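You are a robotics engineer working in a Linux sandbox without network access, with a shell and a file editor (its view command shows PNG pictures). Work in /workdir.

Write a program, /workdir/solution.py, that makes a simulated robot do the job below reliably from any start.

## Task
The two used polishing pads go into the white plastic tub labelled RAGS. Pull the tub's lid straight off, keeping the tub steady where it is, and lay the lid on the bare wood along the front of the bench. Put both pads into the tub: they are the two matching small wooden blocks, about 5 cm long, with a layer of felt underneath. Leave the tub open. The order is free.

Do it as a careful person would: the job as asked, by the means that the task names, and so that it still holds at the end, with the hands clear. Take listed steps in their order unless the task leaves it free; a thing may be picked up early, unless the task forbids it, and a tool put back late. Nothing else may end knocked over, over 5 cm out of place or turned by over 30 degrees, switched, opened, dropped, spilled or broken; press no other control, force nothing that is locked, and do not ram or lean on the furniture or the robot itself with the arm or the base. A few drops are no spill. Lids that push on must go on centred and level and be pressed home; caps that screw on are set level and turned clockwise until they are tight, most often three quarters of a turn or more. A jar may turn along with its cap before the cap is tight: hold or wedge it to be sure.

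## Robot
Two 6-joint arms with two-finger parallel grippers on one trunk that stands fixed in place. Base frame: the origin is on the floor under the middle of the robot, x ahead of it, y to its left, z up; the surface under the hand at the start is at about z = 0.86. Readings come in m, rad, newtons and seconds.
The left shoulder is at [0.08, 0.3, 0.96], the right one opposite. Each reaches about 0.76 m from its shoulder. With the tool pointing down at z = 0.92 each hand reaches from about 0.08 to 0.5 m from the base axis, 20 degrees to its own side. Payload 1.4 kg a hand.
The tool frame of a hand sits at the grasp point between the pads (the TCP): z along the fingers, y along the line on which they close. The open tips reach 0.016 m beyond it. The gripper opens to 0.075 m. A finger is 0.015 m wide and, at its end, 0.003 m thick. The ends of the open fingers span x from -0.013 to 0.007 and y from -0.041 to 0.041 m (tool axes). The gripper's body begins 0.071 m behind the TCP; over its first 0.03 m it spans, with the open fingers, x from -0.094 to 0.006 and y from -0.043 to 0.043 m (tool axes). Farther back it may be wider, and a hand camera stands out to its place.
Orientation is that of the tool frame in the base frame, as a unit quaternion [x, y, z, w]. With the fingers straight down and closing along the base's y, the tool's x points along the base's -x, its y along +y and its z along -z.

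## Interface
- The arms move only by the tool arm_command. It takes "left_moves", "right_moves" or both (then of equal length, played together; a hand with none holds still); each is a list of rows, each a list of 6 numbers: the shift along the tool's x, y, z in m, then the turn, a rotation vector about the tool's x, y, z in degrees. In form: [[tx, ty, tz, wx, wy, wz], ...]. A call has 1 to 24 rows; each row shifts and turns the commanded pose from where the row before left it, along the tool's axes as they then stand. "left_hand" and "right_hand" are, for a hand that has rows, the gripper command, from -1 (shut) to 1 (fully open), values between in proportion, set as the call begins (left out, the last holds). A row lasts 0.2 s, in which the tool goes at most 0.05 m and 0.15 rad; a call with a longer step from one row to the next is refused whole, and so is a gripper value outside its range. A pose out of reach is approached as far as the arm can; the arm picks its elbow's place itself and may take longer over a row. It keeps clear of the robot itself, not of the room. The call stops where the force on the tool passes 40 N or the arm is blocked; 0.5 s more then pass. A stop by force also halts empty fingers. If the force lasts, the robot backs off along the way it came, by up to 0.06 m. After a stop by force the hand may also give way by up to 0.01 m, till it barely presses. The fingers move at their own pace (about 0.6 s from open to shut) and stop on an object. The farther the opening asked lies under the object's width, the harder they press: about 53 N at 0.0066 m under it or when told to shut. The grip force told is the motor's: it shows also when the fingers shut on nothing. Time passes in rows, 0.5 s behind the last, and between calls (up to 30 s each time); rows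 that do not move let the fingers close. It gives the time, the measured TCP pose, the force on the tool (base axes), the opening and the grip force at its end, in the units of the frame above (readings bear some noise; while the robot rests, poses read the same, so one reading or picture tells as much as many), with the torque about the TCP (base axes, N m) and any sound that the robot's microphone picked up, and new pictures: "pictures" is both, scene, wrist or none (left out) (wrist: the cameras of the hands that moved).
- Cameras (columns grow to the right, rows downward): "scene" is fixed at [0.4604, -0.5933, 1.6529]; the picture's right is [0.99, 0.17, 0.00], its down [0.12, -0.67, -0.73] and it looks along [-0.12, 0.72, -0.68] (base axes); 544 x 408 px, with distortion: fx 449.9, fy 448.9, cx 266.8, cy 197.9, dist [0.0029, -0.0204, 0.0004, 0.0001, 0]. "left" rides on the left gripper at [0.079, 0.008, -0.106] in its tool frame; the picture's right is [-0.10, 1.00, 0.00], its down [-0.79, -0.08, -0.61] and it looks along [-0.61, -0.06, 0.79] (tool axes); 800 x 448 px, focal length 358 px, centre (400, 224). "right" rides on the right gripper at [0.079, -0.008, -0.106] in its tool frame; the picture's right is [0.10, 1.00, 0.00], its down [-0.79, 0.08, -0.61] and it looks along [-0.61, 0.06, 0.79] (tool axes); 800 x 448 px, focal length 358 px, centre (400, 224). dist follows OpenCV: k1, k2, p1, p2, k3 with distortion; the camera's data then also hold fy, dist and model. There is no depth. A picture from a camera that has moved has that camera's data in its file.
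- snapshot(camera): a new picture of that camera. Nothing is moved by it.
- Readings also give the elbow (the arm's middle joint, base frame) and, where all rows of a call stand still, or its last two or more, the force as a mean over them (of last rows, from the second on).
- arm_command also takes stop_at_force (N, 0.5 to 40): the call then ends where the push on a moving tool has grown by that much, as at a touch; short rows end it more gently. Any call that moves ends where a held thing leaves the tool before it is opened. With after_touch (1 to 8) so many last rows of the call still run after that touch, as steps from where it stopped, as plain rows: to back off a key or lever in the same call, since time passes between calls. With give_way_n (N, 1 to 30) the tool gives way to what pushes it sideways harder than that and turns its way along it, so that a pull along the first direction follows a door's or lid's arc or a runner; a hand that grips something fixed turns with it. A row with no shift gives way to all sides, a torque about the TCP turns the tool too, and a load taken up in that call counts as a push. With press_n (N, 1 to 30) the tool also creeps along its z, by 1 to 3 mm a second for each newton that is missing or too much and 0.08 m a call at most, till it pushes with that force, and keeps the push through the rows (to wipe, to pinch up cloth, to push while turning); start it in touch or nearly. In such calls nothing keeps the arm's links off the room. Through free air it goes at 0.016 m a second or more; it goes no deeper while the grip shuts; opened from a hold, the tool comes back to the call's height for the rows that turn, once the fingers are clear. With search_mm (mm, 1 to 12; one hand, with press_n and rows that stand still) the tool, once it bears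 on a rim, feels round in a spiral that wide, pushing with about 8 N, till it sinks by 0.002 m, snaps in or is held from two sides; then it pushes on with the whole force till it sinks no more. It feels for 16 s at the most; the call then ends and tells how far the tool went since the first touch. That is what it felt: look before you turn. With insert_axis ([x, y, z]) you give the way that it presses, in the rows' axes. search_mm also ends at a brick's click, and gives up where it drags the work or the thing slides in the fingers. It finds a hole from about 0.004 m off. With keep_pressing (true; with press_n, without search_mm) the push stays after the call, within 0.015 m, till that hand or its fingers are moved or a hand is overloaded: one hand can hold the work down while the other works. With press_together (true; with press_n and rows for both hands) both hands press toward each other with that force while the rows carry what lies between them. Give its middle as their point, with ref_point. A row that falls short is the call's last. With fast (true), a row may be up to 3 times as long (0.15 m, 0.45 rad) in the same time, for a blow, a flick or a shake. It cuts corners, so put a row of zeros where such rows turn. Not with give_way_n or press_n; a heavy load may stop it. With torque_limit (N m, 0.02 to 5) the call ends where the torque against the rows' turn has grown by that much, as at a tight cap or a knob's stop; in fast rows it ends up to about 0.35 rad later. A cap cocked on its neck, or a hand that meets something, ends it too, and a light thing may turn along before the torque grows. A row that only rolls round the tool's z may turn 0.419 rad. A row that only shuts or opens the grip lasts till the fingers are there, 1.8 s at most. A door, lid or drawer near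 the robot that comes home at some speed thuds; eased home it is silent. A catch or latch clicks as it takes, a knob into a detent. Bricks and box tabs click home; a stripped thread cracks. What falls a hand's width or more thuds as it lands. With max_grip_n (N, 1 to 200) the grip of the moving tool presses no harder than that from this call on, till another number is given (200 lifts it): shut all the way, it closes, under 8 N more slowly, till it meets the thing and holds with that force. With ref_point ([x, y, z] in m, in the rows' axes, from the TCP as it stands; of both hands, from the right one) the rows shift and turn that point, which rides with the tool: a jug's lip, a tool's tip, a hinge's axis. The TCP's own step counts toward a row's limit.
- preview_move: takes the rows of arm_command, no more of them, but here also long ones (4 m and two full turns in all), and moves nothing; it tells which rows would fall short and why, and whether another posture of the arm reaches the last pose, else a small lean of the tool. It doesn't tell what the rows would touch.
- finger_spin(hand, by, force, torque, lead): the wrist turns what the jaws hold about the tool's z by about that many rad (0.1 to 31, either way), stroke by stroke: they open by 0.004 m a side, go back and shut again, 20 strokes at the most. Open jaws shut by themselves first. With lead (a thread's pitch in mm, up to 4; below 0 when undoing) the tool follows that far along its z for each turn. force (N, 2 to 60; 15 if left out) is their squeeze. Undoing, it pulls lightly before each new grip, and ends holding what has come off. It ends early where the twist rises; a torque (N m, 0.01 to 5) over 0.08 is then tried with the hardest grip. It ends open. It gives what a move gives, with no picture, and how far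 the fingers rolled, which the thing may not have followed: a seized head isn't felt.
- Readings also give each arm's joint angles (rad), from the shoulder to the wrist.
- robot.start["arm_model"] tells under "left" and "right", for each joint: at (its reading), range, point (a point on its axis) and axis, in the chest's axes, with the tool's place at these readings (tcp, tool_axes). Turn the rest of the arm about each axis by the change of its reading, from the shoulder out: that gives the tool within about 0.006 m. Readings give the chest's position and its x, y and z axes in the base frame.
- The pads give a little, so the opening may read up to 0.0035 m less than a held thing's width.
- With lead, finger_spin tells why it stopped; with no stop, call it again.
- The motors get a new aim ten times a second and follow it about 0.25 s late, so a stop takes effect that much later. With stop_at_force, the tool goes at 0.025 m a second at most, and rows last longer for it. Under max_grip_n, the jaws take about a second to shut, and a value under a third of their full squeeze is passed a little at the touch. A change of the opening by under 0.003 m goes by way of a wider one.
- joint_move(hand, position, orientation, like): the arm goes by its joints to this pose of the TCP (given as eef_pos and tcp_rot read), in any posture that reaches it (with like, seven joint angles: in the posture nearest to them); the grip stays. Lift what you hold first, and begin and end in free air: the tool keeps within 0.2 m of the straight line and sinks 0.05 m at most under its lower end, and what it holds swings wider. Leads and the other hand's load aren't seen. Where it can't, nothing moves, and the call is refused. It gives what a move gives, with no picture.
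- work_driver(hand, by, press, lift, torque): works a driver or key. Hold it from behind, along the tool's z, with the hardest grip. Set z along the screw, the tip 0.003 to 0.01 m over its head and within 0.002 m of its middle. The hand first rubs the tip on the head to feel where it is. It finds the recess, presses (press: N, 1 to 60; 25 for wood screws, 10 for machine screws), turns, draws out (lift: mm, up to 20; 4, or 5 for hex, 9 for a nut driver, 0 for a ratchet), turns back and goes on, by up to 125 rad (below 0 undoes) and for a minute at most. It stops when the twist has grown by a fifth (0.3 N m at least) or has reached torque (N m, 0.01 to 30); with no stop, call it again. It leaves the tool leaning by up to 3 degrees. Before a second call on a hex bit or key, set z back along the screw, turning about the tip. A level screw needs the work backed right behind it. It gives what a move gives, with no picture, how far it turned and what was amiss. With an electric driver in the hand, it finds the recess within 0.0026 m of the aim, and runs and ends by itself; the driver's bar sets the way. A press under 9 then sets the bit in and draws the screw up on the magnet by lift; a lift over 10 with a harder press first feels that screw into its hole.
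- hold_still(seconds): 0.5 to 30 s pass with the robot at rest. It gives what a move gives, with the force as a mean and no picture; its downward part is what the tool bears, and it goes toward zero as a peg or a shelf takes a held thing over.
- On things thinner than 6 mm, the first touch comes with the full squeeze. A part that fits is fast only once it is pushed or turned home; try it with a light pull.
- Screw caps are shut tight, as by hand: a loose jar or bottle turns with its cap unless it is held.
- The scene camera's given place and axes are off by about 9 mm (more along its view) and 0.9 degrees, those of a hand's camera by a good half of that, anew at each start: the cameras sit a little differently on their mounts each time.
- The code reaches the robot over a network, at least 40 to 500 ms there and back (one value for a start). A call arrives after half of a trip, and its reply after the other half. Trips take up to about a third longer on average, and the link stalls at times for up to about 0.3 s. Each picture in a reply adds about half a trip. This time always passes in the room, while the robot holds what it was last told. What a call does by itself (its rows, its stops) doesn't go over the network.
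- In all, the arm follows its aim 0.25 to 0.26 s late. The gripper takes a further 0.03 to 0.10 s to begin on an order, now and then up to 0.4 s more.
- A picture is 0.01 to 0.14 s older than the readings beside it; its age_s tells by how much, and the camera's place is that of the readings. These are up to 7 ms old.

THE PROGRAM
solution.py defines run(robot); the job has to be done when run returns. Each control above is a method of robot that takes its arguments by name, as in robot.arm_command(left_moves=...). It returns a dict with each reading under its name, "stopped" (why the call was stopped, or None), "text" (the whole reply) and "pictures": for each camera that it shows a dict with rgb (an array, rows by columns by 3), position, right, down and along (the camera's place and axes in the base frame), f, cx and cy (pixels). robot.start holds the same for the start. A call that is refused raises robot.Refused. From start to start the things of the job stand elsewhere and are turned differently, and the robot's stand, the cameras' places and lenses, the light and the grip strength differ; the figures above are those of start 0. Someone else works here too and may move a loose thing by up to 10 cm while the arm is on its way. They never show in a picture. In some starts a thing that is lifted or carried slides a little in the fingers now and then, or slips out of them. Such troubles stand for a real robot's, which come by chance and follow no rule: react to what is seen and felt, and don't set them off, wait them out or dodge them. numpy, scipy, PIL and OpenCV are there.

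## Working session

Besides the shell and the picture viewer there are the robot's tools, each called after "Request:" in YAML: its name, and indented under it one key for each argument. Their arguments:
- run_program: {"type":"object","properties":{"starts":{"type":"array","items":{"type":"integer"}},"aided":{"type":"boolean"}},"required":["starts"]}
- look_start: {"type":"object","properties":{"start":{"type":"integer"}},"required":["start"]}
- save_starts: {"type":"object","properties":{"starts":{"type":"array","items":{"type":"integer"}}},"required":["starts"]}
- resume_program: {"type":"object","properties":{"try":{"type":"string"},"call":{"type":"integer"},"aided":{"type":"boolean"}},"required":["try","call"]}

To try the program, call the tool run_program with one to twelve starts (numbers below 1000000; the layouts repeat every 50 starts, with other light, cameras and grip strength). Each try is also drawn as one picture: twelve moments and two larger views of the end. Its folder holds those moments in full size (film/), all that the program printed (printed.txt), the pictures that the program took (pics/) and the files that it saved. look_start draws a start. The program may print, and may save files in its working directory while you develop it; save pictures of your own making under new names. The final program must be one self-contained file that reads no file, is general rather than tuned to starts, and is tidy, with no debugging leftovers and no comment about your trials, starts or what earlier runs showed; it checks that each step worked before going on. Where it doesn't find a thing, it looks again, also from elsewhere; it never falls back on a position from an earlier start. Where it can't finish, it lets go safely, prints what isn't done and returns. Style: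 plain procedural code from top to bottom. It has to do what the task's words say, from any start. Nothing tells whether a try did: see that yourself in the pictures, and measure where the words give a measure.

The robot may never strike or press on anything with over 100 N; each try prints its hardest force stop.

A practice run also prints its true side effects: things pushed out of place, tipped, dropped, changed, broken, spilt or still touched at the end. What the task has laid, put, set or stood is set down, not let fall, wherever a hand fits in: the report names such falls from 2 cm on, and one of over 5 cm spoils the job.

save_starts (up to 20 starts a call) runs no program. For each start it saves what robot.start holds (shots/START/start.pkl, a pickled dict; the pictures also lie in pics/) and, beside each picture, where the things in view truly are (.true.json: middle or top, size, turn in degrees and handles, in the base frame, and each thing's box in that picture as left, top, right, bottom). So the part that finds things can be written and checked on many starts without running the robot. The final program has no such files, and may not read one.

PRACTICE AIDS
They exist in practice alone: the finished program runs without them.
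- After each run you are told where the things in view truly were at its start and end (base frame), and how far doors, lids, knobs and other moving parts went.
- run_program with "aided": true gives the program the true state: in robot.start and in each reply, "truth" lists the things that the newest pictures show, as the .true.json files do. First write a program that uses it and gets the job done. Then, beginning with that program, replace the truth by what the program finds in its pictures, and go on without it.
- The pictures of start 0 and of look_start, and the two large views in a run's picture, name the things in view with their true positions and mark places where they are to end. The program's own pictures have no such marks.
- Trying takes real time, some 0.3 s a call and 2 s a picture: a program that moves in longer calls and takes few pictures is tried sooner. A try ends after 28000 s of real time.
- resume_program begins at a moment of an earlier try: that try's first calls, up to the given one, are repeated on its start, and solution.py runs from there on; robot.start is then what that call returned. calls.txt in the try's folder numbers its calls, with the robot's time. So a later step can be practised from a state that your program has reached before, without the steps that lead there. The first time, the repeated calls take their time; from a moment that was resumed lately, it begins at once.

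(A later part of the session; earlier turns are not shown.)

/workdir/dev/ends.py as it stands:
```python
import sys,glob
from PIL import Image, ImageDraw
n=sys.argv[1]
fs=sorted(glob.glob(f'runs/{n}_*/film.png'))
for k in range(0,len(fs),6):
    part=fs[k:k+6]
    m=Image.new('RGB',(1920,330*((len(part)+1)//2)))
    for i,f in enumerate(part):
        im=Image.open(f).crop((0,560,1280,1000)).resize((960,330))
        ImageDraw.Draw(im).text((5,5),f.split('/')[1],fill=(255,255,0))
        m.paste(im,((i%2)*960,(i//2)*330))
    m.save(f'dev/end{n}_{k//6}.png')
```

```bash
cd /workdir && python3 dev/ends.py 112 && ls dev/end112*
```

```text
dev/end112_0.png
dev/end112_1.png
```

View /workdir/dev/end112_0.png

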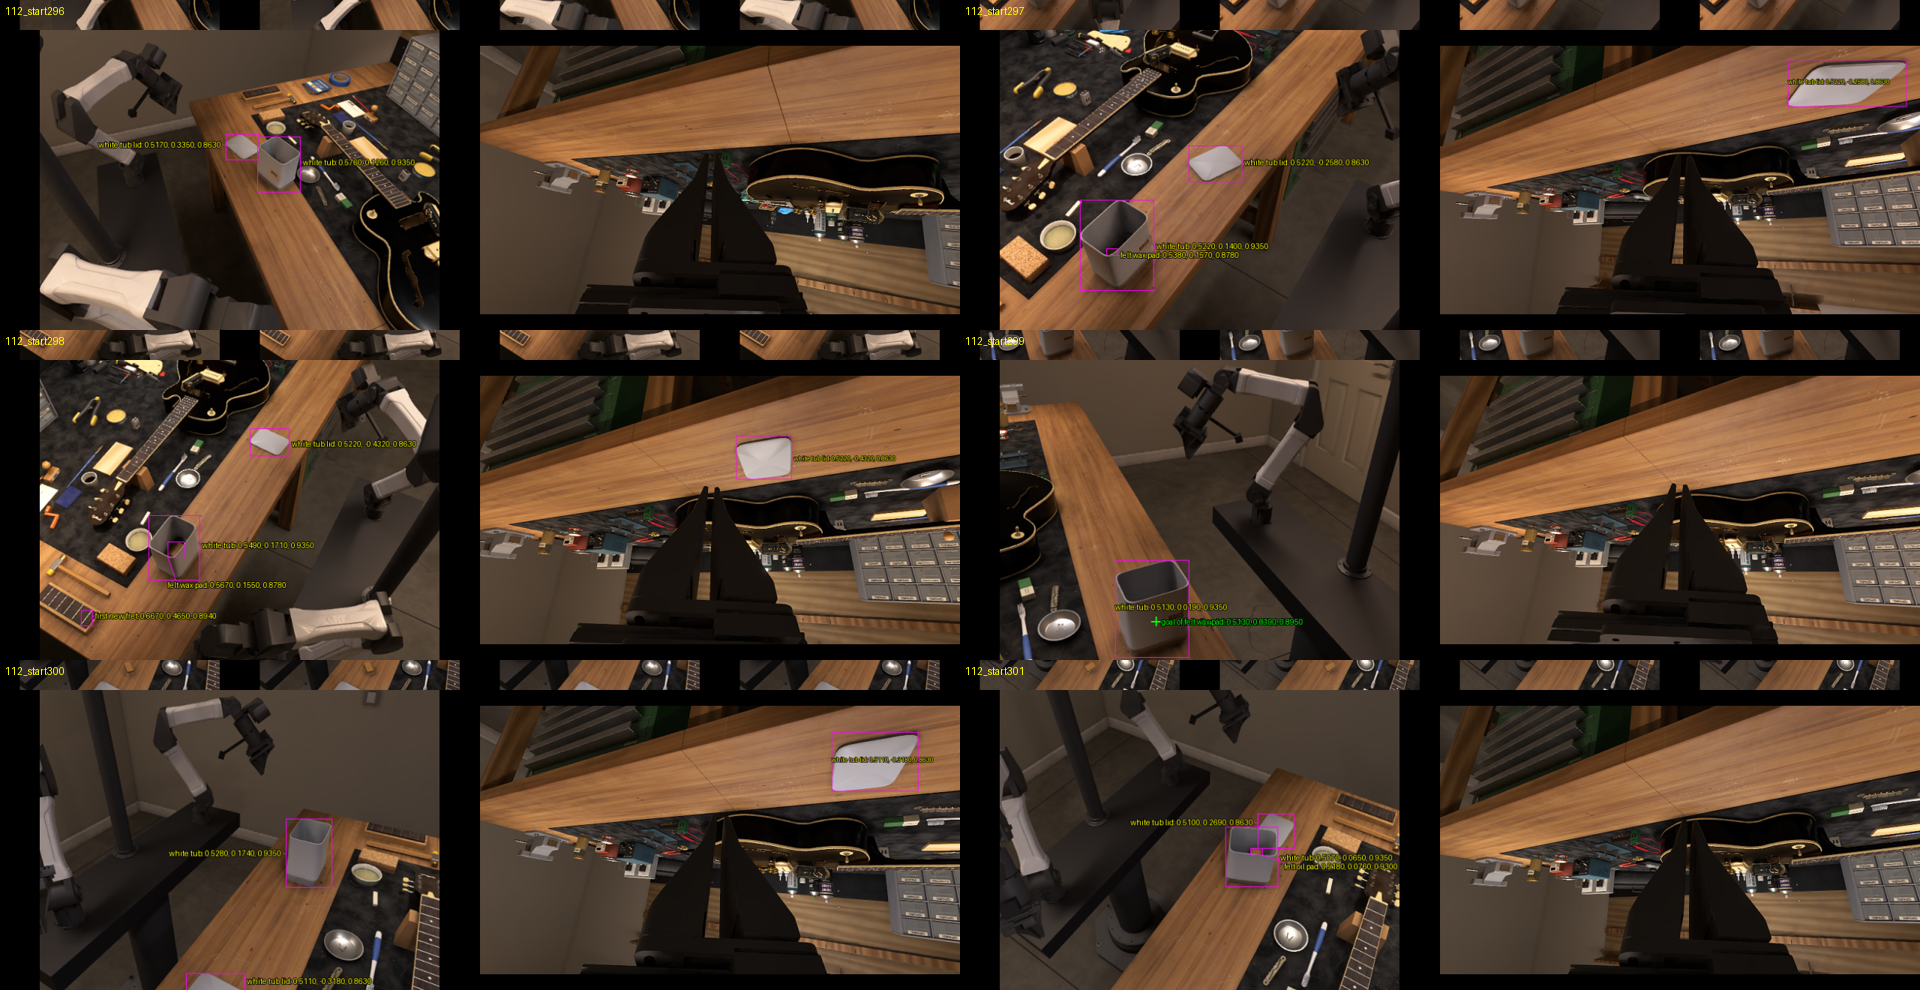

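View /workdir/dev/end112_1.png

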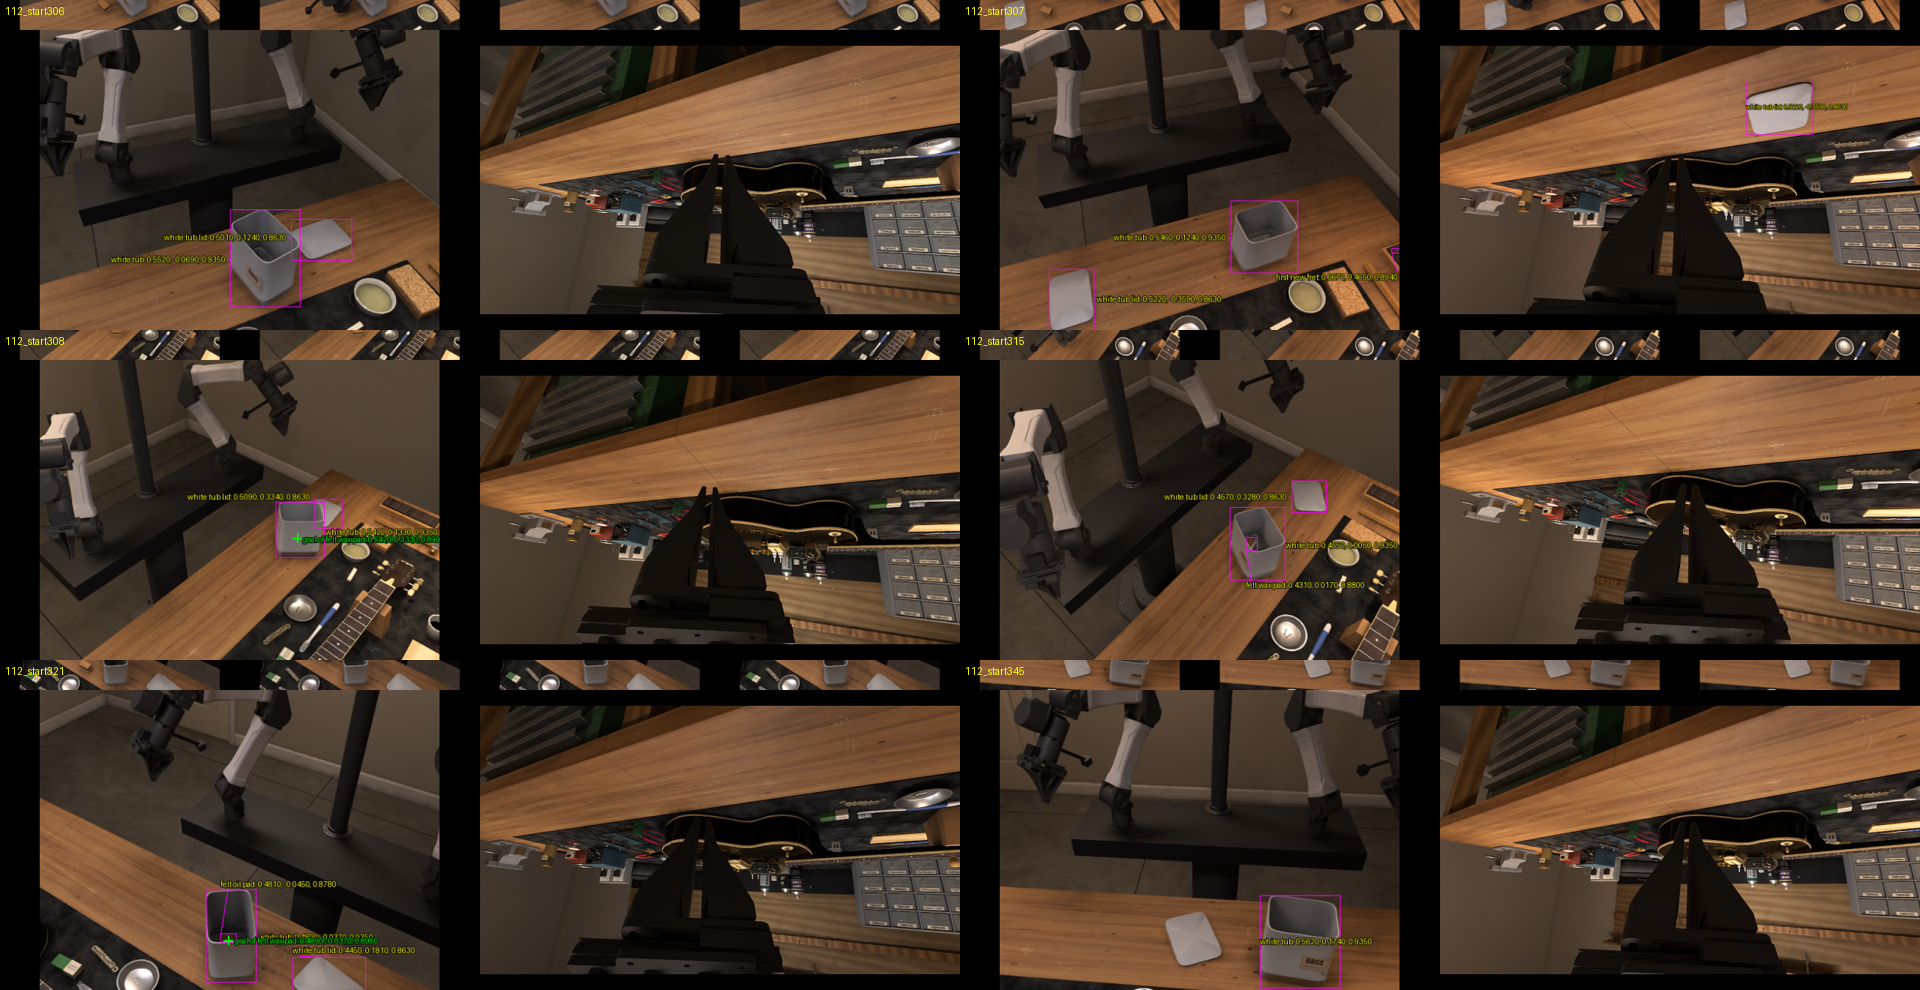

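View /workdir/runs/112_start296/film.png

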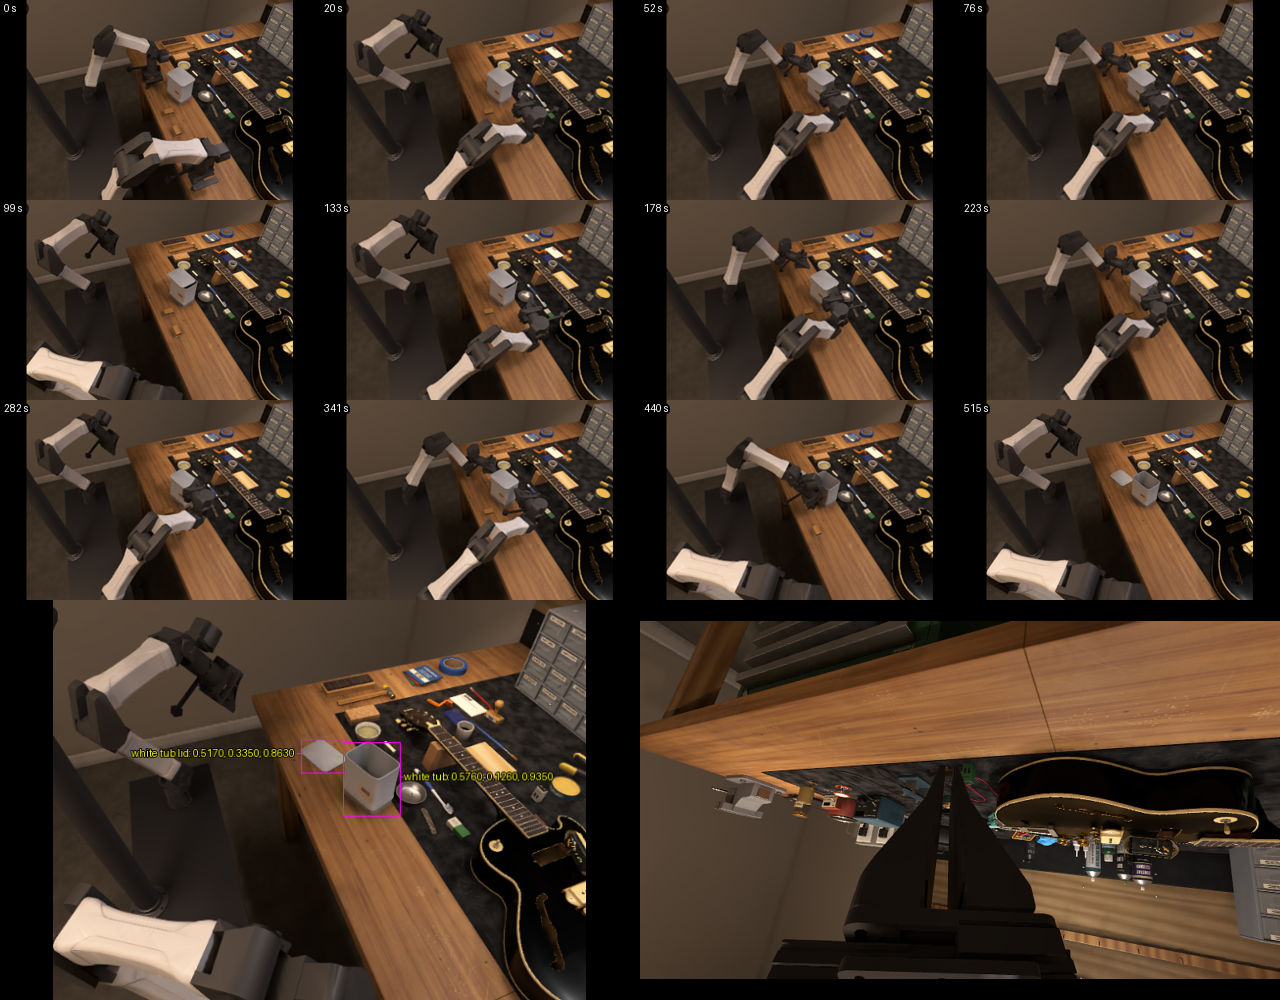

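```bash
cd /workdir && cat src/f_job.py
```

```text
# ---------------------------------------------------------------- the lid


def let_go(s, hand, opening):
    """Open the fingers; if they are empty they stay shut, so as not to catch on anything."""
    s.held, s.load[hand] = None, ()
    if opening_of(s, hand) > EMPTY_OPENING:
        set_grip(s, hand, opening)


def take_hold(s, hand, name, width, open_to, force=FULL_GRIP):
    """Shut the fingers on a thing of that width; anything else is let go again."""
    set_grip(s, hand, 0, force=force)
    if abs(opening_of(s, hand) + 0.001 - width) > 0.003 + 0.06 * width:
        let_go(s, hand, open_to)
        raise Setback(f"the {hand} hand did not get hold of the {name}")
    s.held = SimpleNamespace(hand=hand, name=name, width=width, taken_at=true_pose(s, hand))


def check_hold(s):
    """Make sure that the held thing is still between the fingers."""
    held = s.held
    if opening_of(s, held.hand) < EMPTY_OPENING:
        s.held, s.load[held.hand] = None, ()
        raise Setback(f"the {held.name} has slipped out of the {held.hand} hand")


def brace_tub(s, plan):
    """Bring both hands up to opposite walls and let their cameras measure where they stand."""
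    for hand, hold in plan.holds.items():
        forget_error(s, hand)
        travel(s, hand, *off_wall(s, hold, STAND_OFF), rest=2, openings={hand: BRACE_OPENING})
    edges, least = (open_tub_edges, ASKEW_SCORE) if s.lid_loose else (shut_tub_edges, TUB_SCORE)
    expected = s.tub
    offset = sight_tub(s, SIDE, edges, 0.054, least)
    if length(offset) > 0.045 and not missed_at(s, expected):
        s.misses.append(expected)  # if the scene camera shows it there once more, that camera is off
        raise Setback("the tub is not where it was expected")
    shift_scene(s, offset)
    settle(s, {hand: off_wall(s, hold, 0.06) for hand, hold in plan.holds.items()}, tries=2)
    sight_tub(s, SIDE, edges, 0.018, least, again=True)
    for hand, (shift, _) in s.error.items():  # a loose lid can pass for the rim, so the heights seen first are kept
        shift[2] = plan.height_errors.setdefault(hand, shift[2])


def squeeze(s, plan, rests, force):
    """Press the tub between the hands, and a little down onto the bench; both must stay where they are."""
    press(s, rests, {plan.hand: force * plan.inward, OTHER[plan.hand]: -force * (plan.inward + 0.25 * UP)})
    if max(length(tool_pose(s, hand)[0] - arm_pose(hand, q)[0]) for hand, q in rests.items()) > 0.012:
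        raise Setback("the fingers are sliding on the tub's walls")


def feel_wall(s, hand, face):
    """Correct where a hand is taken to be by the wall that its fingertips touch."""
    inward, half = wall(s, face)
    tips = place(*true_pose(s, hand), finger_points(opening_of(s, hand))[:4])
    shift, twist = s.error[hand]
    s.error[hand] = shift - (half + ((tips - on_bench(s.tub)) @ inward).max()) * inward, twist


def spread_fingers(s, plan):
    """Spread the prising fingers step by step till the lid pops, which also tells how high they truly are."""
    hand = plan.hand
    for opening in SPREADS:
        set_grip(s, hand, opening, rest=1)
        if s.lid_loose:
            top = true_pose(s, hand)[0][2] + opening_of(s, hand) / 2 + FINGERTIP
            plan.height_errors[hand] += np.clip(top, RIM - 0.001, RIM + 0.005) - top
            s.error[hand][0][2] = plan.height_errors[hand]
            return


def loosen_lid(s, plan):
    """Steady the tub between the hands and spread one pair of fingers under the brim till the lid pops.

    These fingers point a little upward, so that the lower one holds the wall down while the upper one lifts.
    They begin low, since a finger that met the lid's edge would push it flush and leave no brim to lift.
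    """
    holds = dict(plan.holds)
    for force, pitch, lower in PRISING_TRIES:
        holds[plan.hand] = repitched(plan.holds[plan.hand], pitch)._replace(height=PRISING_HEIGHT - lower)
        for distance, tries, near in ((0.009, 3, 0.0015), (0, 2, 0.0025)):
            settle(s, {hand: off_wall(s, hold, distance) for hand, hold in holds.items()}, tries=tries, near=near)
        rests = {hand: posture(s, hand) for hand in SIDE}
        try:
            squeeze(s, plan, rests, 4)
            if not s.lid_loose:
                squeeze(s, plan, rests, force)
                spread_fingers(s, plan)
            if s.lid_loose:  # a lid that is only just out of its seat snaps back
                set_grip(s, plan.hand, opening_of(s, plan.hand) + 0.007, rest=1)
            squeeze(s, plan, rests, 2)
            for hand, hold in holds.items():
                feel_wall(s, hand, hold.face)
        finally:
            press(s, rests, {hand: np.zeros(3) for hand in SIDE})
        if s.lid_loose:
            return
        shift_hand(s, plan.hand, -0.008 * plan.inward, rest=0)
        set_grip(s, plan.hand, BRACE_OPENING, rest=1)
    raise Setback("the lid has not come loose")


def push_lid_back(s, plan):
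    """Slide a lid that lies askew on the tub toward the hand that is to take it, till its far edge is flush.

    That hand still steadies the tub. The other comes out from under the lid and pushes till it bears on the wall.
    """
    hand = OTHER[plan.hand]
    p, R = off_wall(s, plan.holds[hand], 0)
    rise = RIM + 0.002 - BACKING_HEIGHT
    for out, up in ((0.06, 0), (0.06, rise), (0.01, rise), (-0.005, rise), (0.06, rise), (0.06, 0), (0.008, 0), (0, 0)):
        settle(s, {hand: (p + out * plan.inward + up * UP, R)}, tries=2, near=0.0025)


def fork_lid(s, plan, distances, rise=0.0):
    """Bring the level, open fingers round the lid's edge, by these distances from the wall; returns their hold."""
    hand = plan.hand
    hold = repitched(plan.holds[hand], 0)._replace(height=RIM + LID_THICKNESS / 2 + rise)
    glide(s, {hand: aim_at(s, hand, *off_wall(s, hold, distances[0]))}, openings={hand: FORK_OPENING})
    for distance in distances[1:]:
        settle(s, {hand: off_wall(s, hold, distance)}, tries=2)
    return hold


def lid_juts_out(s, plan):
    """Feel whether a lid that has fallen back onto the tub juts out far enough for a deep grip."""
    fork_lid(s, plan, (0.055, 0.04, 0.015))
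    set_grip(s, plan.hand, 0, force=GENTLE_GRIP)
    felt = opening_of(s, plan.hand) > EMPTY_OPENING
    set_grip(s, plan.hand, FORK_OPENING)
    return felt


def draw_lid(s, plan):
    """Raise the lid a little by its narrow brim and rest it on the rim nearer to the hand, for a deeper grip."""
    other = OTHER[plan.hand]
    settle(s, {other: off_wall(s, plan.holds[other], 0.007)}, tries=2)  # a wedged tub would cling to the lower finger
    fork_lid(s, plan, (0.02, 0.01, -0.0025), rise=0.003)  # the prised edge stands a little proud
    take_hold(s, plan.hand, "lid", LID_THICKNESS, FORK_OPENING, GENTLE_GRIP)
    p, R = s.held.taken_at
    try:
        for draw, rise in ((0, 0.011), (LID_DRAW, 0.006)):
            if not s.lid_loose:
                raise Setback("the lid has snapped shut again")
            settle(s, {plan.hand: (p - draw * plan.inward + rise * UP, R)}, 0.005, tries=2, near=0.003)
            check_hold(s)
    finally:
        let_go(s, plan.hand, FORK_OPENING)


def lift_lid(s, plan):
    """Pull the lid straight up and take the steadying hand away; the lid goes back down if the tub comes with it."""
    hand, other = plan.hand, OTHER[plan.hand]
    hold = fork_lid(s, plan, (0.02, 0.014, 0.0045))
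    take_hold(s, hand, "lid", LID_THICKNESS, FORK_OPENING)
    p, R = s.held.taken_at
    s.load[hand] = lid_spheres(s.tub - LID_DRAW * plan.inward, p, R)
    s.lid_grip = spin(2, -s.tub[2] - hold.face * np.pi / 2) @ hold.R, hold.face, hold.shift
    settle(s, {hand: (p + 0.04 * UP, R)}, tries=2, near=0.007)
    check_hold(s)
    if tub_came_along(s, hand):
        s.lid_loose = False
        settle(s, {hand: (p, R)}, tries=2)
        let_go(s, hand, FORK_OPENING)
        raise Setback("the lid has snapped shut again")
    settle(s, {other: off_wall(s, plan.holds[other], 0.06)}, tries=1)


def lay_lid(s):
    """Carry the lid to the bare wood, set its far edge down, lower its near edge and slip the finger out."""
    hand = s.held.hand
    park(s, OTHER[hand])
    level, face, shift = s.lid_grip
    spot = plan_lay(s, hand, level, face, shift)
    far_down, near_down, finger_out = lay_poses(spot, level, LID_HALF[face % 2], shift)
    forget_error(s, hand)
    travel(s, hand, far_down[0] + 0.035 * UP, far_down[1], step=0.025)
    check_hold(s)
    s.lid_off = True
    settle(s, {hand: (far_down[0] - 0.005 * UP, far_down[1])}, tries=1)
    let_go(s, hand, FORK_OPENING)
    for p, R in (near_down, finger_out, (finger_out[0] - 0.05 * finger_out[1][:, 2], finger_out[1])):
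        glide(s, {hand: aim_at(s, hand, p, R)}, 0.008)


def take_off_lid(s):
    """Loosen the lid, lift it and lay it down; one that falls back onto the tub is pushed straight and taken again."""
    askew = s.lid_loose
    if not (askew and s.brace) or abs(wrap(s.tub[2] - s.brace.yaw)) > 0.15:
        s.brace = plan_brace(s)
    plan, hand = s.brace, s.brace.hand
    s.spent.append(hand)
    brace_tub(s, plan)
    for last_try in (False, True):
        loosen_lid(s, plan)
        set_grip(s, hand, BRACE_OPENING, rest=1)
        if askew:
            push_lid_back(s, plan)
        shift_hand(s, hand, -(0.05 if askew else 0.02) * plan.inward, 0.007, rest=0)
        try:
            if not (askew and lid_juts_out(s, plan)):
                draw_lid(s, plan)
            lift_lid(s, plan)
            break
        except Setback as trouble:
            if last_try or opening_of(s, hand) > EMPTY_OPENING:
                raise
            print(f"Setback: {trouble}.")
        askew, s.held, s.load[hand] = True, None, ()
        shift_hand(s, hand, -0.05 * plan.inward, rest=0, openings={hand: BRACE_OPENING})
        settle(s, {hand: off_wall(s, plan.holds[hand], 0.06)}, tries=2)
    lay_lid(s)


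# ---------------------------------------------------------------- the pads


def pick_pad(s, pad):
    """Take a pad with the hand that can best bring it to the tub."""
    grasps = [plan_grasp(s, hand, pad) for hand in SIDE]
    grasp = min(grasps, key=lambda g: g.cost + plan_release(s, g.hand, g.load, g.width).cost)
    hand = grasp.hand
    park(s, OTHER[hand])
    s.misses.append(pad)
    forget_error(s, hand)
    for _ in range(3):
        travel(s, hand, *pad_view_pose(s, pad, grasp), rest=2, openings={hand: FULL_OPENING})
        expected, earlier = pad, grasp
        pad = sight_pad(s, hand, pad, 0.07)
        grasp = plan_grasp(s, hand, pad)
        if length((pad - expected)[:2]) < 0.045 and length(turn_vector(grasp.R.T @ earlier.R)) < 0.5:
            break
    settle(s, {hand: (grasp.p - 0.05 * grasp.R[:, 2], grasp.R)}, 0.015, tries=2, near=0.005)
    pad = sight_pad(s, hand, pad, 0)
    grasp = plan_grasp(s, hand, pad, grasp)
    s.pads = other_pads(s, pad)
    settle(s, {hand: (grasp.p - 0.035 * grasp.R[:, 2], grasp.R)}, tries=1, near=0.003)
    settle(s, {hand: (grasp.p, grasp.R)}, tries=2, near=0.003)
    take_hold(s, hand, "pad", grasp.width, FULL_OPENING)
    s.load[hand] = grasp.load
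    s.misses.pop()
    glide(s, {hand: aim_at(s, hand, grasp.lifted, grasp.R)}, 0.015)
    check_hold(s)


def stow_pad(s):
    """Lower the held pad into the tub as far as the hand fits, and let go."""
    hand, width = s.held.hand, s.held.width
    forget_error(s, hand)
    release = plan_release(s, hand, s.load[hand], width)
    travel(s, hand, *tub_view_pose(s, hand, release.azimuth), rest=2)
    check_hold(s)
    sight_tub(s, [hand], open_tub_edges, 0.036)
    release = plan_release(s, hand, s.load[hand], width)
    travel(s, hand, release.above, release.R, step=0.02)
    settle(s, {hand: (release.above, release.R)}, tries=2, near=0.003)
    check_hold(s)
    settle(s, {hand: (release.p, release.R)}, tries=1)
    check_hold(s)
    miss = true_pose(s, hand)[0] - release.p
    if length(miss[:2]) > 0.012 or miss[2] > 0.015:
        raise Setback("the pad did not get into the tub's mouth")
    s.stowed += 1
    let_go(s, hand, width + 0.012)
    glide(s, {hand: aim_at(s, hand, release.above, release.R)}, 0.015)


# ---------------------------------------------------------------- the job


def wake(robot):
    """The state of the job as it begins."""
    s = SimpleNamespace(robot=robot, reading=robot.start, adrift=set(), held=None,
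                        views=[], rival_fits={}, scene_shift=np.zeros(3), strip=None, tub=None, tub_edges=None,
                        brace=None, spent=[], lid=None, lid_grip=None, lid_loose=False, lid_off=False,
                        pads=[], misses=[], stowed=0)
    s.aim = {hand: tool_pose(s, hand) for hand in SIDE}
    s.error = {hand: (np.zeros(3), np.eye(3)) for hand in SIDE}
    s.sag = {hand: np.zeros(6) for hand in SIDE}
    s.load = {hand: () for hand in SIDE}
    s.mount = {hand: find_mount(s, hand) for hand in SIDE}
    return s


def work_on(s):
    """Look at how things stand and do the next part of the job; tells whether there was one."""
    if s.held:
        set_grip(s, s.held.hand, 0)
        check_hold(s)
    look_for_tub(s)
    if s.held:
        (lay_lid if s.held.name == "lid" else stow_pad)(s)
        return True
    look_over_bench(s)
    if any(pad[0] < s.strip + STRIP_DEPTH / 2 and not missed_at(s, pad) for pad in s.pads):
        s.stowed = min(s.stowed, 1)
    if not s.lid_off:
        take_off_lid(s)
    elif s.pads and s.stowed < 2:
        pick_pad(s, s.pads[0])
        stow_pad(s)
    else:
        return False
    return True


def put_back(s):
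    """Set the held thing down where it was taken, or failing that leave it low over the bench."""
    hand, (p, R) = s.held.hand, s.held.taken_at
    with suppress(Setback):
        back_off(s, hand)
        travel(s, hand, p + 0.04 * UP, R, step=0.02)
        glide(s, {hand: aim_at(s, hand, p + 0.003 * UP, R)})
    let_go(s, hand, s.held.width + 0.02)


def run(robot):
    """Do the job part by part, looking anew after each setback, and end with the hands drawn back."""
    s = wake(robot)
    find_tub(s, take_view(s, "scene"))
    with suppress(Setback):
        glide(s, {hand: (s.aim[hand][0] + 0.025 * UP, s.aim[hand][1]) for hand in SIDE}, rest=0)
    troubles = []
    for _ in range(20):
        try:
            if not work_on(s):
                break
        except Setback as trouble:
            print(f"Setback: {trouble}.")
            troubles.append(str(trouble))
            if troubles.count(str(trouble)) > 3:
                break
    if s.held:
        with suppress(Setback):
            put_back(s)
    for hand in SIDE:
        with suppress(Setback):
            park(s, hand)
    if not s.lid_off:
        print("Not done: the lid has not been taken off and laid down.")
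    elif s.lid is None or abs(s.lid[0] - s.strip) > STRIP_DEPTH / 2 - LID_HALF[1]:
        print("Not done for certain: the lid is off, but it has not been seen lying wholly on the bare wood.")
    if s.stowed < 2:
        print(f"Not done: only {s.stowed} of the two pads are known to be in the tub.")
```

```bash
cd /workdir && cut -c1-220 runs/112_start296/calls.txt | sed -n 1,70p; ls runs/112_start296/pics | grep png | tr '\n' ' '; ls dev; cat dev/build.sh
```

```text
1 0.3 s snapshot
2 2.4 s arm_command
3 5.1 s arm_command
4 7.8 s arm_command
5 8.0 s snapshot
6 11.9 s arm_command
7 12.1 s snapshot
8 20.4 s arm_command
9 21.3 s arm_command
10 26.4 s arm_command
11 26.6 s snapshot
12 29.8 s snapshot
13 34.5 s arm_command
14 34.9 s snapshot
15 35.8 s snapshot
16 39.2 s arm_command
17 40.7 s arm_command
18 42.6 s arm_command
19 44.5 s arm_command
20 45.8 s arm_command
21 47.1 s arm_command
22 48.4 s arm_command
23 50.2 s arm_command
24 52.1 s arm_command
25 53.0 s arm_command
26 54.3 s arm_command
27 55.5 s arm_command
28 56.6 s arm_command
29 58.1 s arm_command
30 59.2 s arm_command
31 61.1 s arm_command
32 63.0 s arm_command
33 64.2 s arm_command
34 65.3 s arm_command
35 66.7 s arm_command
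36 68.7 s arm_command
37 70.5 s arm_command
38 71.4 s arm_command
39 72.7 s arm_command
40 74.0 s arm_command
41 75.3 s arm_command
42 76.4 s arm_command
43 77.9 s arm_command
44 79.0 s arm_command
45 80.8 s arm_command
46 82.7 s arm_command
47 84.6 s arm_command
48 86.3 s arm_command
49 87.8 s arm_command
50 92.5 s arm_command
51 98.0 s arm_command
52 99.2 s arm_command
53 99.4 s snapshot
54 104.0 s arm_command
55 104.2 s snapshot
56 108.7 s arm_command
57 108.8 s snapshot
58 112.6 s arm_command
59 116.1 s arm_command
60 116.3 s snapshot
61 121.5 s arm_command
62 121.7 s snapshot
63 125.7 s arm_command
64 131.7 s arm_command
65 133.2 s arm_command
66 137.9 s arm_command
67 138.1 s snapshot
68 141.0 s snapshot
69 145.5 s arm_command
70 147.4 s arm_command
000_left.png 000_right.png 000_scene.png 001_scene.png 006_scene.png 008_right.png 014_left.png 015_right.png 018_left.png 019_right.png 067_scene.png 069_right.png 072_right.png 076_left.png 078_left.png 085_left.png 086_right.png 090_left.png 091_right.png 182_scene.png 184_right.png 188_left.png 189_right.png 192_left.png 193_right.png 243_left.png 255_scene.png 257_right.png 260_left.png 262_left.png 270_left.png 276_scene.png 278_right.png 281_left.png 283_left.png 290_left.png 296_scene.png 298_right.png alt.py
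build.sh
cands.pkl
cur.py
e1.py
e10.py
e11.py
e12.py
e13.py
e14.py
e15.py
e16.py
e17.py
e18.py
e19.py
e2.py
e20.py
e21.py
e22.py
e23.py
e24.py
e3.py
e4.py
e5.py
e6.py
e7.py
e8.py
e9.py
ed.py
end091_0.png
end091_1.png
end103_0.png
end103_1.png
end104_0.png
end104_1.png
end111_0.png
end111_1.png
end112_0.png
end112_1.png
ends.py
ex.py
final_v1.py
final_v2.py
final_v3.py
final_v4.py
final_v5.py
fit.py
geo.py
kin.py
ladder.py
lag.py
lg.sh
lib.py
lidmeasure.png
lidmeasure.py
lidoff.py
m215.png
m271.png
mk.sh
mont.py
mv.py
off.py
peek.py
peek2.py
peek94.png
peek94b.png
peek94c.png
peek94d.png
pops.py
probe.py
rect.png
s32.pkl
src_v2
src_v3
src_v4
strips.py
strips2.py
strips3.py
strips4.py
sum.sh
t1.py
t10.py
t11.py
t12.py
t13.py
t14.py
t15.py
t16.py
t17.py
t18.py
t19.py
t2.py
t20.py
t21.py
t22.py
t23.py
t24.py
t25.py
t26.py
t27.py
t28.py
t29.py
t3.py
t30.py
t4.py
t40.py
t41.py
t42.py
t43.py
t44.py
t45.py
t46.py
t47.py
t48.py
t49.py
t5.py
t50.py
t51.py
t52.py
t53.py
t54.py
t55.py
t56.py
t57.py
t58.py
t59.py
t6.py
t60.py
t61.py
t62.py
t63.py
t64.py
t65.py
t66.py
t67.py
t68.py
t7.py
t8.py
t9.py
val.py
val2.py
vis.py
z_cage.py
z_drag.py
z_drop.py
z_drop2.py
z_exp1.py
z_exp2.py
z_exp3.py
z_fine.py
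z_high.py
z_log.py
z_nolift.py
z_peek.py
z_reach.py
z_spat.py
z_stop.py
z_truthpads.py
#!/bin/bash
cd /workdir; cat src/[a-y]_*.py "$@" > solution.py; python3 -c "import ast;ast.parse(open('solution.py').read())"; wc -l solution.py
```

```bash
cd /workdir && cat src/d_plans.py | sed -n 1,100p; sed -n '/^def listen/,/^def clearance/p' src/b_motion.py; cat dev/z_log.py
```

```text
# ---------------------------------------------------------------- planning

PRISING_HEIGHT = RIM - 0.0105
BACKING_HEIGHT = RIM - 0.02
BRACE_OPENING = 0.004
PRISING_TRIES = ((7, -0.06, 0.007), (7, -0.06, 0.002), (10, -0.06, -0.002), (10, -0.06, -0.006), (10, -0.11, 0),
                 (13, -0.03, 0))
SPREADS = (0.011, 0.015, 0.019)
STAND_OFF = 0.09
LID_DRAW = 0.022
DEEP_BITE = 0.02
FORK_OPENING = 0.03
GENTLE_GRIP = 10

Hold = namedtuple("Hold", "face R shift height")


def shortfall(value, wanted):
    """A cost that is zero from the wanted value up, and one where the value is zero."""
    return np.maximum(1 - value / wanted, 0) ** 2


def strain(s, hand, p, R, wanted):
    """Zero where the arm takes these true poses with the wanted slack, and growing as the slack runs out."""
    return shortfall(slack(arm_angles(hand, *as_read(s, hand, p, R))), wanted)


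def repitched(hold, pitch):
    """The same hold with the fingers at another pitch."""
    R = hold.R
    return hold._replace(R=attitude(np.arctan2(R[1, 2], R[0, 2]), pitch, np.sign(R[2, 1]) * np.pi / 2))


def wall(s, face):
    """Inward normal of one of the tub's four walls and its distance from the tub's middle."""
    return heading(s.tub[2] + face * np.pi / 2), TUB_HALF[face % 2]


def off_wall(s, hold, distance):
    """The tool's pose with the fingertips that far short of a wall, and the hold's shift to the left of its middle.

    From afar the tool stands a little aside, so that its camera sees more of the tub.
    """
    R = hold.R
    inward, half = wall(s, hold.face)
    left = np.cross(UP, inward)
    corners = (finger_points(BRACE_OPENING)[:4] - TIP) @ np.swapaxes(R, -1, -2)
    lead = (corners @ inward).max(-1, keepdims=True)
    weights = np.exp((corners @ inward - lead) / 0.001)
    offset = (corners @ left * weights).sum(-1, keepdims=True) / weights.sum(-1, keepdims=True)
    touch = on_bench(s.tub, hold.height - BENCH) + (hold.shift - offset) * left - (half + lead) * inward - R @ TIP
    way = (0.65 * R[..., 2] + 0.35 * inward) * [1, 1, 0]
    return touch - distance * way / (way @ inward)[..., None] + np.clip(distance - 0.02, 0, 0.04) * R[..., 0], R


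def best_hold(s, hand, face, shift, prises):
    """The best way for a hand to press on a wall, with its cost."""
    if prises:
        skew, pitch, roll = combinations(np.radians(np.arange(-30, 31, 5)), PRISING_TRIES[0][1], [1, -1])
        cost = (skew / 0.3) ** 2
    else:
        skew, pitch, roll = combinations(np.radians(np.arange(-78, 79, 6)), np.linspace(-0.1, 0.5, 7), [1, -1])
        cost = (skew / 1.15) ** 4 + 2 * pitch ** 2 + 9 * (skew * roll > 0.6) + 9 * (pitch > np.cos(skew))
    R = attitude(s.tub[2] + face * np.pi / 2 + skew, pitch, roll * np.pi / 2)
    hold = Hold(face, R, shift, PRISING_HEIGHT if prises else BACKING_HEIGHT)
    q, q_back = (arm_angles(hand, *off_wall(s, hold, distance)) for distance in (0, STAND_OFF))
    torques = joint_torques(hand, q, PRISING_TRIES[-1][0] * wall(s, face)[0])
    cost += 4 * shortfall(slack(q), 0.3) + 2 * shortfall(slack(q_back), 0.2)
    cost += 4 * shortfall(slack(q + torques / JOINT_STIFFNESS), 0.2)
    cost += 20 * np.maximum(np.abs(torques / JOINT_TORQUE).max(-1) - 0.7, 0) ** 2
    for angles in (q, q_back):
        centres, radii = arm_spheres(hand, angles, BRACE_OPENING)
        gap = np.minimum(room_gap(s, centres, radii).min(-1), tub_gap(s, centres, radii)[:, FINGER_POINTS:].min(-1))
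        cost += 4 * shortfall(gap, 0.025)
    return cost.min(), hold._replace(R=R[cost.argmin()])


def plan_brace(s):
    """Choose the hand that lifts the lid, its wall, and how both hands meet the tub."""
    plans = []
    for hand in SIDE:
        for face in range(4):
            for share in (-1, -0.5, 0, 0.5, 1):
                shift = share * (TUB_HALF[1 - face % 2] - 0.036)
                cost, hold = best_hold(s, hand, face, shift, True)
                back_cost, back_hold = best_hold(s, OTHER[hand], face + 2, -shift, False)
                cost += back_cost + 0.4 * share ** 2 + 0.7 * s.spent.count(hand)
                holds = {hand: hold, OTHER[hand]: back_hold}
                plans.append(SimpleNamespace(cost=cost, hand=hand, inward=wall(s, face)[0], holds=holds,
                                             yaw=s.tub[2], height_errors={}))
    return min(plans, key=lambda plan: plan.cost)


def other_pads(s, pad):
    return sorted(s.pads, key=lambda other: length((other - pad)[:2]))[1:]


def plan_grasp(s, hand, pad, like=None):
def listen(s, reply):
    """Follow the lid by ear: it pops as it comes out of its seat, and snaps if it goes home again."""
    heard = str(reply.get("heard") or "")
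    if "pop" in heard or "snap" in heard:
        s.lid_loose = heard.rfind("pop") > heard.rfind("snap")
    return reply


def lose_track(s, hands):
    """After a move that was cut short, a hand's command is known only to lie near its readings."""
    for hand in hands:
        s.aim[hand] = tool_pose(s, hand)
        s.adrift.add(hand)


def play(s, paths, rest=1, openings=None, **limits):
    """Command each hand through its poses, one a row; a stop is a setback."""
    rows = {}
    for hand, (p, R) in paths.items():
        p, R = np.vstack([s.aim[hand][0], p]), np.concatenate([[s.aim[hand][1]], R])
        back = np.swapaxes(R[:-1], 1, 2)
        shifts = (back @ np.diff(p, axis=0)[..., None])[..., 0]
        rows[hand] = np.hstack([shifts, np.degrees(turn_vector(back @ R[1:]))]).tolist() + [[0.0] * 6] * rest
    grips = {hand + "_hand": 2 * opening / FULL_OPENING - 1 for hand, opening in (openings or {}).items()}
    for first in range(0, max(map(len, rows.values())), 24):
        try:
            moves = {hand + "_moves": r[first:first + 24] for hand, r in rows.items()}
            s.reading = listen(s, s.robot.arm_command(**moves, **grips, **limits))
            trouble = s.reading["stopped"] or ("out of reach" in s.reading["text"] and "a pose was out of reach")
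        except s.robot.Refused as refusal:
            trouble = f"a move was refused: {refusal}"
        if trouble:
            lose_track(s, paths)
            raise Setback(trouble)
    s.aim.update({hand: (p[-1], R[-1]) for hand, (p, R) in paths.items()})


def glide(s, goals, step=0.01, **options):
    """Take the commands of the hands in straight lines to their goals, given as the readings show them."""
    goals = {hand: arm_pose(hand, in_range(arm_angles(hand, *pose)))[:2] for hand, pose in goals.items()}
    turns = {hand: turn_vector(s.aim[hand][1].T @ R) for hand, (p, R) in goals.items()}
    rows = max(max(length(p - s.aim[hand][0]) / step, length(turns[hand]) / 0.08) for hand, (p, R) in goals.items())
    shares = np.linspace(0, 1, int(rows) + 2)[1:, None]
    play(s, {hand: (s.aim[hand][0] + shares * (p - s.aim[hand][0]), s.aim[hand][1] @ turn(shares * turns[hand]))
             for hand, (p, R) in goals.items()}, **options)


def shift_hand(s, hand, vector, step=0.01, **options):
    glide(s, {hand: (s.aim[hand][0] + vector, s.aim[hand][1])}, step, **options)


def set_grip(s, hand, opening, rest=3, force=FULL_GRIP):
    shift_hand(s, hand, np.zeros(3), rest=rest, openings={hand: opening}, max_grip_n=force)


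def settle(s, goals, step=0.008, tries=3, near=0.0015):
    """Bring the hands to true poses, leading each joint's command by what its sag and friction hold back."""
    for _ in range(tries):
        aims, before = {}, {}
        for hand, pose in goals.items():
            p, R = aim_at(s, hand, *pose)
            here, axes = tool_pose(s, hand)
            if length(p - here) > near or length(turn_vector(axes.T @ R)) > 0.02:
                wanted, before[hand] = arm_angles(hand, p, R), posture(s, hand)
                lag = np.clip(arm_angles(hand, *s.aim[hand]) - before[hand], -0.05, 0.05)
                way, friction = wanted - before[hand], stiction(hand, wanted)
                s.sag[hand] = np.clip(s.sag[hand], lag - friction, lag + friction)
                lead = np.where(np.abs(way) < 0.0015, lag, s.sag[hand] + np.sign(way) * friction)
                aims[hand] = arm_pose(hand, wanted + lead)[:2]
        if not aims:
            return
        glide(s, aims, step)
        for hand, q in before.items():
            moved, lag = posture(s, hand) - q, arm_angles(hand, *s.aim[hand]) - posture(s, hand)
            s.sag[hand] = np.where(np.abs(moved) > 0.004, lag - np.sign(moved) * stiction(hand, q), s.sag[hand])


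def press(s, rests, forces):
    """Command the hands so far past the postures in which they rest that they push with these forces."""
    paths = {}
    for hand, q in rests.items():
        loaded = in_range(q + joint_torques(hand, q, forces[hand]) / JOINT_STIFFNESS)
        paths[hand] = arm_pose(hand, np.linspace(arm_angles(hand, *s.aim[hand]), loaded, 6)[1:])[:2]
    play(s, paths)


def clearance(s, hand, q):


# ======== development add-on
import pickle, time, traceback
from PIL import Image
np.set_printoptions(precision=3, suppress=True, linewidth=200)
D = SimpleNamespace(n=0, calls=0, truth={}, s=None, depth=0, t=0)
def log(*a):
    with open("log.txt", "a") as f: print(f"[{D.calls} t={D.t:.0f}]", *a, file=f)
def _truth(r):
    for t in r.get("truth") or []: D.truth[t["name"]] = t
def T(name):
    t = D.truth.get(name)
    return None if t is None else np.r_[t["centre"][:2], np.radians(t["yaw"])]
def things():
    return " ".join(f"{k[-7:]}:{D.truth[k]['centre']}y{D.truth[k]['yaw']:.0f}t{D.truth[k]['tilt']}" for k in ("white tub", "white tub lid", "felt oil pad", "felt wax pad") if k in D.truth)
class Proxy:
    def __init__(self, robot): self.r = robot; self.start = robot.start; self.Refused = robot.Refused; _truth(robot.start)
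    def snapshot(self, camera):
        r = self.r.snapshot(camera=camera); D.calls += 1; _truth(r); D.pic = r["pictures"][camera]; D.snap = {k: v for k, v in r.items() if k != "pictures"}; return r
    def arm_command(self, **kw):
        r = self.r.arm_command(**kw); D.calls += 1; D.t = r["t"]
        if "out of reach" in r["text"]: log("   !", [l for l in r["text"].splitlines() if "out of reach" in l])
        if r["stopped"] or r.get("heard"): log("   !", r["stopped"], r.get("heard"))
        return r
    def joint_move(self, **kw):
        r = self.r.joint_move(**kw); D.calls += 1; D.t = r["t"]; log("  rebase", kw["hand"], r["stopped"]); return r
    def __getattr__(self, k): return getattr(self.r, k)
def state(s):
    return {k: v for k, v in vars(s).items() if k not in ("robot", "scene", "reading", "views", "tub_edges", "brace")} | {"reading": {k: v for k, v in s.reading.items() if k != "pictures"}}
_take_view = take_view
def take_view(s, camera, target=None):
    v = _take_view(s, camera, target); D.n += 1
    pickle.dump(dict(pic=D.pic, camera=camera, target=target, s=state(s), truth=dict(D.truth), snap=D.snap, stage=D.stage), open(f"v{D.n:02d}.pkl", "wb"))
    D.view = v
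    return v
_sight = sight
def sight(s, hand, view, edges, guesses, *a, **k):
    t0 = time.process_time(); score, rel = _sight(s, hand, view, edges, guesses, *a, **k)
    here = seen_place(s, hand, rel); M = rel[1] @ tool_pose(s, hand)[1].T
    names = ["felt oil pad", "felt wax pad"] if edges is pad_edges else ["white tub"]
    tr = min([T(n) for n in names if T(n) is not None] or [here], key=lambda t: length((t - here)[:2]))
    log(f"  v{D.n:02d} sight {hand} {edges.__name__} score {score:.2f} h {rel[0][2]:.3f} at {here} vs truth {((here - tr)[:2] * 1000).round()} {np.degrees(wrap(here[2] - tr[2], np.pi)):.0f}deg dz {(rel[0][2] + BENCH - tool_pose(s, hand)[0][2]) * 1000:.1f} tilt {np.degrees(np.arccos(M[2, 2])):.1f} ({time.process_time() - t0:.1f}s)")
    im = D.pic["rgb"].copy(); m = view.hidden > 0; im[m] = (im[m] * 0.7 + [0, 0, 50]).astype(np.uint8)
    cam = rel[0] + rel[1] @ s.mount[hand][0], rel[1] @ s.mount[hand][1]
    for u in project(view, edges(cam[0])[0], cam): cv2.circle(im, tuple(int(round(v)) for v in np.clip(u, -999, 9999)), 1, (0, 255, 0), -1)
    Image.fromarray(im).save(f"v{D.n:02d}.png")
    return score, rel
D.stage = ""
def traced(name, look):
    f = globals()[name]
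    def g(s, *a, **k):
        log(name, *[x for x in a if isinstance(x, (str, float))]); D.stage = name
        pickle.dump((state(s), [x for x in a if isinstance(x, np.ndarray)]), open(f"s{D.calls}_{name}.pkl", "wb"))
        try:
            return f(s, *a, **k)
        except Setback as e:
            log("  SETBACK in", name, e); raise
        finally:
            if look and AIDED: s.robot.snapshot(camera="scene"); log("  after", name, things(), "w", [round(opening_of(s, h), 4) for h in SIDE])
    globals()[name] = g
for _n, _l in (("look_for_tub", 0), ("look_over_bench", 0), ("brace_tub", 1), ("loosen_lid", 1), ("push_lid_back", 1), ("lid_juts_out", 0), ("pinch_lid", 0), ("lift_lid", 1), ("draw_lid", 1), ("lay_lid", 1), ("pick_pad", 1), ("stow_pad", 1)):
    if _n in globals(): traced(_n, _l)
_plan_brace = plan_brace
def plan_brace(s):
    P = _plan_brace(s)
    log("  plan", f"{P.cost:.2f}", P.hand, {h: (round(np.degrees(wrap(s.tub[2] + f * np.pi / 2))), "skew", round(np.degrees(np.arcsin(np.cross(wall(s, f)[0], R[:, 2])[2]))), "pitch", float(round(-R[2, 2], 2)), "roll", round(R[2, 1]), "shift", float(round(sh, 3)), "half", float(wall(s, f)[1])) for h, (f, R, sh, _) in P.holds.items()})
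    return P
_press = press
def press(s, rests, forces, *a, **k):
    _press(s, rests, forces, *a, **k)
    log("  press", {h: ((tool_pose(s, h)[0] + tool_pose(s, h)[1] @ TIP - arm_pose(h, rests[h])[0] - arm_pose(h, rests[h])[1] @ TIP) * 1000).round(1) for h in rests}, {h: np.round(s.reading[h + "_wrist_force"]) for h in rests})
_set_grip = set_grip
def set_grip(s, hand, opening, *a, **k):
    _set_grip(s, hand, opening, *a, **k)
    log("  grip", hand, round(opening, 3), "->", opening_of(s, hand), s.reading[hand + "_grip_force"], "true tcp", true_pose(s, hand)[0].round(4))
_plan_lay = plan_lay
def plan_lay(s, *a):
    spot = _plan_lay(s, *a); log("  lay at", spot, "strip", round(s.strip, 3)); return spot
_find_pads = find_pads
def find_pads(s, view, places, least):
    D.fits = None; pads = _find_pads(s, view, places, least)
    tr = [T(n) for n in ("felt oil pad", "felt wax pad") if T(n) is not None]
    def err(p):
        e = min([np.r_[(p - t)[:2] * 1000, np.degrees(wrap(p[2] - t[2], np.pi))].round() for t in tr] or [np.full(3, 999)], key=lambda e: length(e[:2]))
        return e if length(e[:2]) < 45 else f"FALSE{p.round(2)}"
    log(f"  v{D.n:02d} pads {len(pads)}:", *[f"{a:.2f}{err(b)}" for a, b in (D.fits or [])[:4]])
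    return pads
_search = search
def search(view, edges, *a, **k):
    D.fits = _search(view, edges, *a, **k)
    if edges is not pad_edges and D.fits: log(f"  v{D.n:02d} search", edges.__name__, [round(float(a), 2) for a, b in D.fits[:3]], D.fits[0][1])
    return D.fits
_play = play
def play(s, paths, rest=1, openings=None, **k):
    before = {h: (arm_angles(h, *s.aim[h]), posture(s, h)) for h in SIDE}
    _play(s, paths, rest, openings, **k)
    with open("moves.txt", "a") as f:
        for h in SIDE:
            print(D.calls, D.stage or "-", h, len(paths[h][0]) if h in paths else 0, rest, *np.r_[before[h][0], before[h][1], arm_angles(h, *s.aim[h]), posture(s, h)].round(5), file=f)
_settle = settle
def settle(s, goals, *a, **k):
    n = D.calls; _settle(s, goals, *a, **k)
    log("  settle", D.calls - n, {h: ((true_pose(s, h)[0] - g[0]) * 1000).round() for h, g in goals.items()})
_plan_grasp = plan_grasp
def plan_grasp(s, hand, *a):
    g = _plan_grasp(s, hand, *a); log("  grasp", hand, f"cost {g.cost:.2f} az {g.azimuth:.2f} pitch {g.pitch:.2f} w {g.width}"); return g
_plan_release = plan_release
def plan_release(s, hand, *a):
    g = _plan_release(s, hand, *a); log("  release", hand, f"cost {g.cost:.2f} depth {g.above[2] - g.p[2] - 0.055:.3f} pitch {-np.arcsin(g.R[2, 2]):.2f}"); return g
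_run = run
def run(robot):
    global AIDED
    AIDED = "truth" in robot.start
    try:
        _run(Proxy(robot))
    except Exception:
        log(traceback.format_exc()); print("CRASH", traceback.format_exc()[-400:])
    log("end", things())
_take_hold = take_hold
def take_hold(s, hand, name, *a, **k):
    _take_hold(s, hand, name, *a, **k)
    if name == "pad" and AIDED:
        s.robot.snapshot(camera=hand); Image.fromarray(D.pic["rgb"]).save(f"g{D.calls}.png"); log("  held", things())
```

```bash
cd /workdir && python3 - <<'E'
from PIL import Image, ImageDraw
d='runs/112_start296/pics/'
names=['018_left','019_right','069_right','072_right','076_left','078_left','090_left','091_right','192_left','193_right']
m=Image.new('RGB',(1600,448*3))
m=Image.new('RGB',(600*3,336*4))
for i,n in enumerate(names):
    im=Image.open(d+n+'.png').convert('RGB').resize((600,336)); ImageDraw.Draw(im).text((5,5),n,fill=(255,255,0))
    m.paste(im,((i%3)*600,(i//3)*336))
for i,n in enumerate(['067_scene','182_scene']):
    im=Image.open(d+n+'.png').convert('RGB').crop((240,110,420,245)).resize((448,336),Image.LANCZOS); ImageDraw.Draw(im).text((5,5),n,fill=(255,255,0))
    m.paste(im,((i+1)*600,3*336))
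m.save('dev/m296.png')
E
```

```text
(no output)
```

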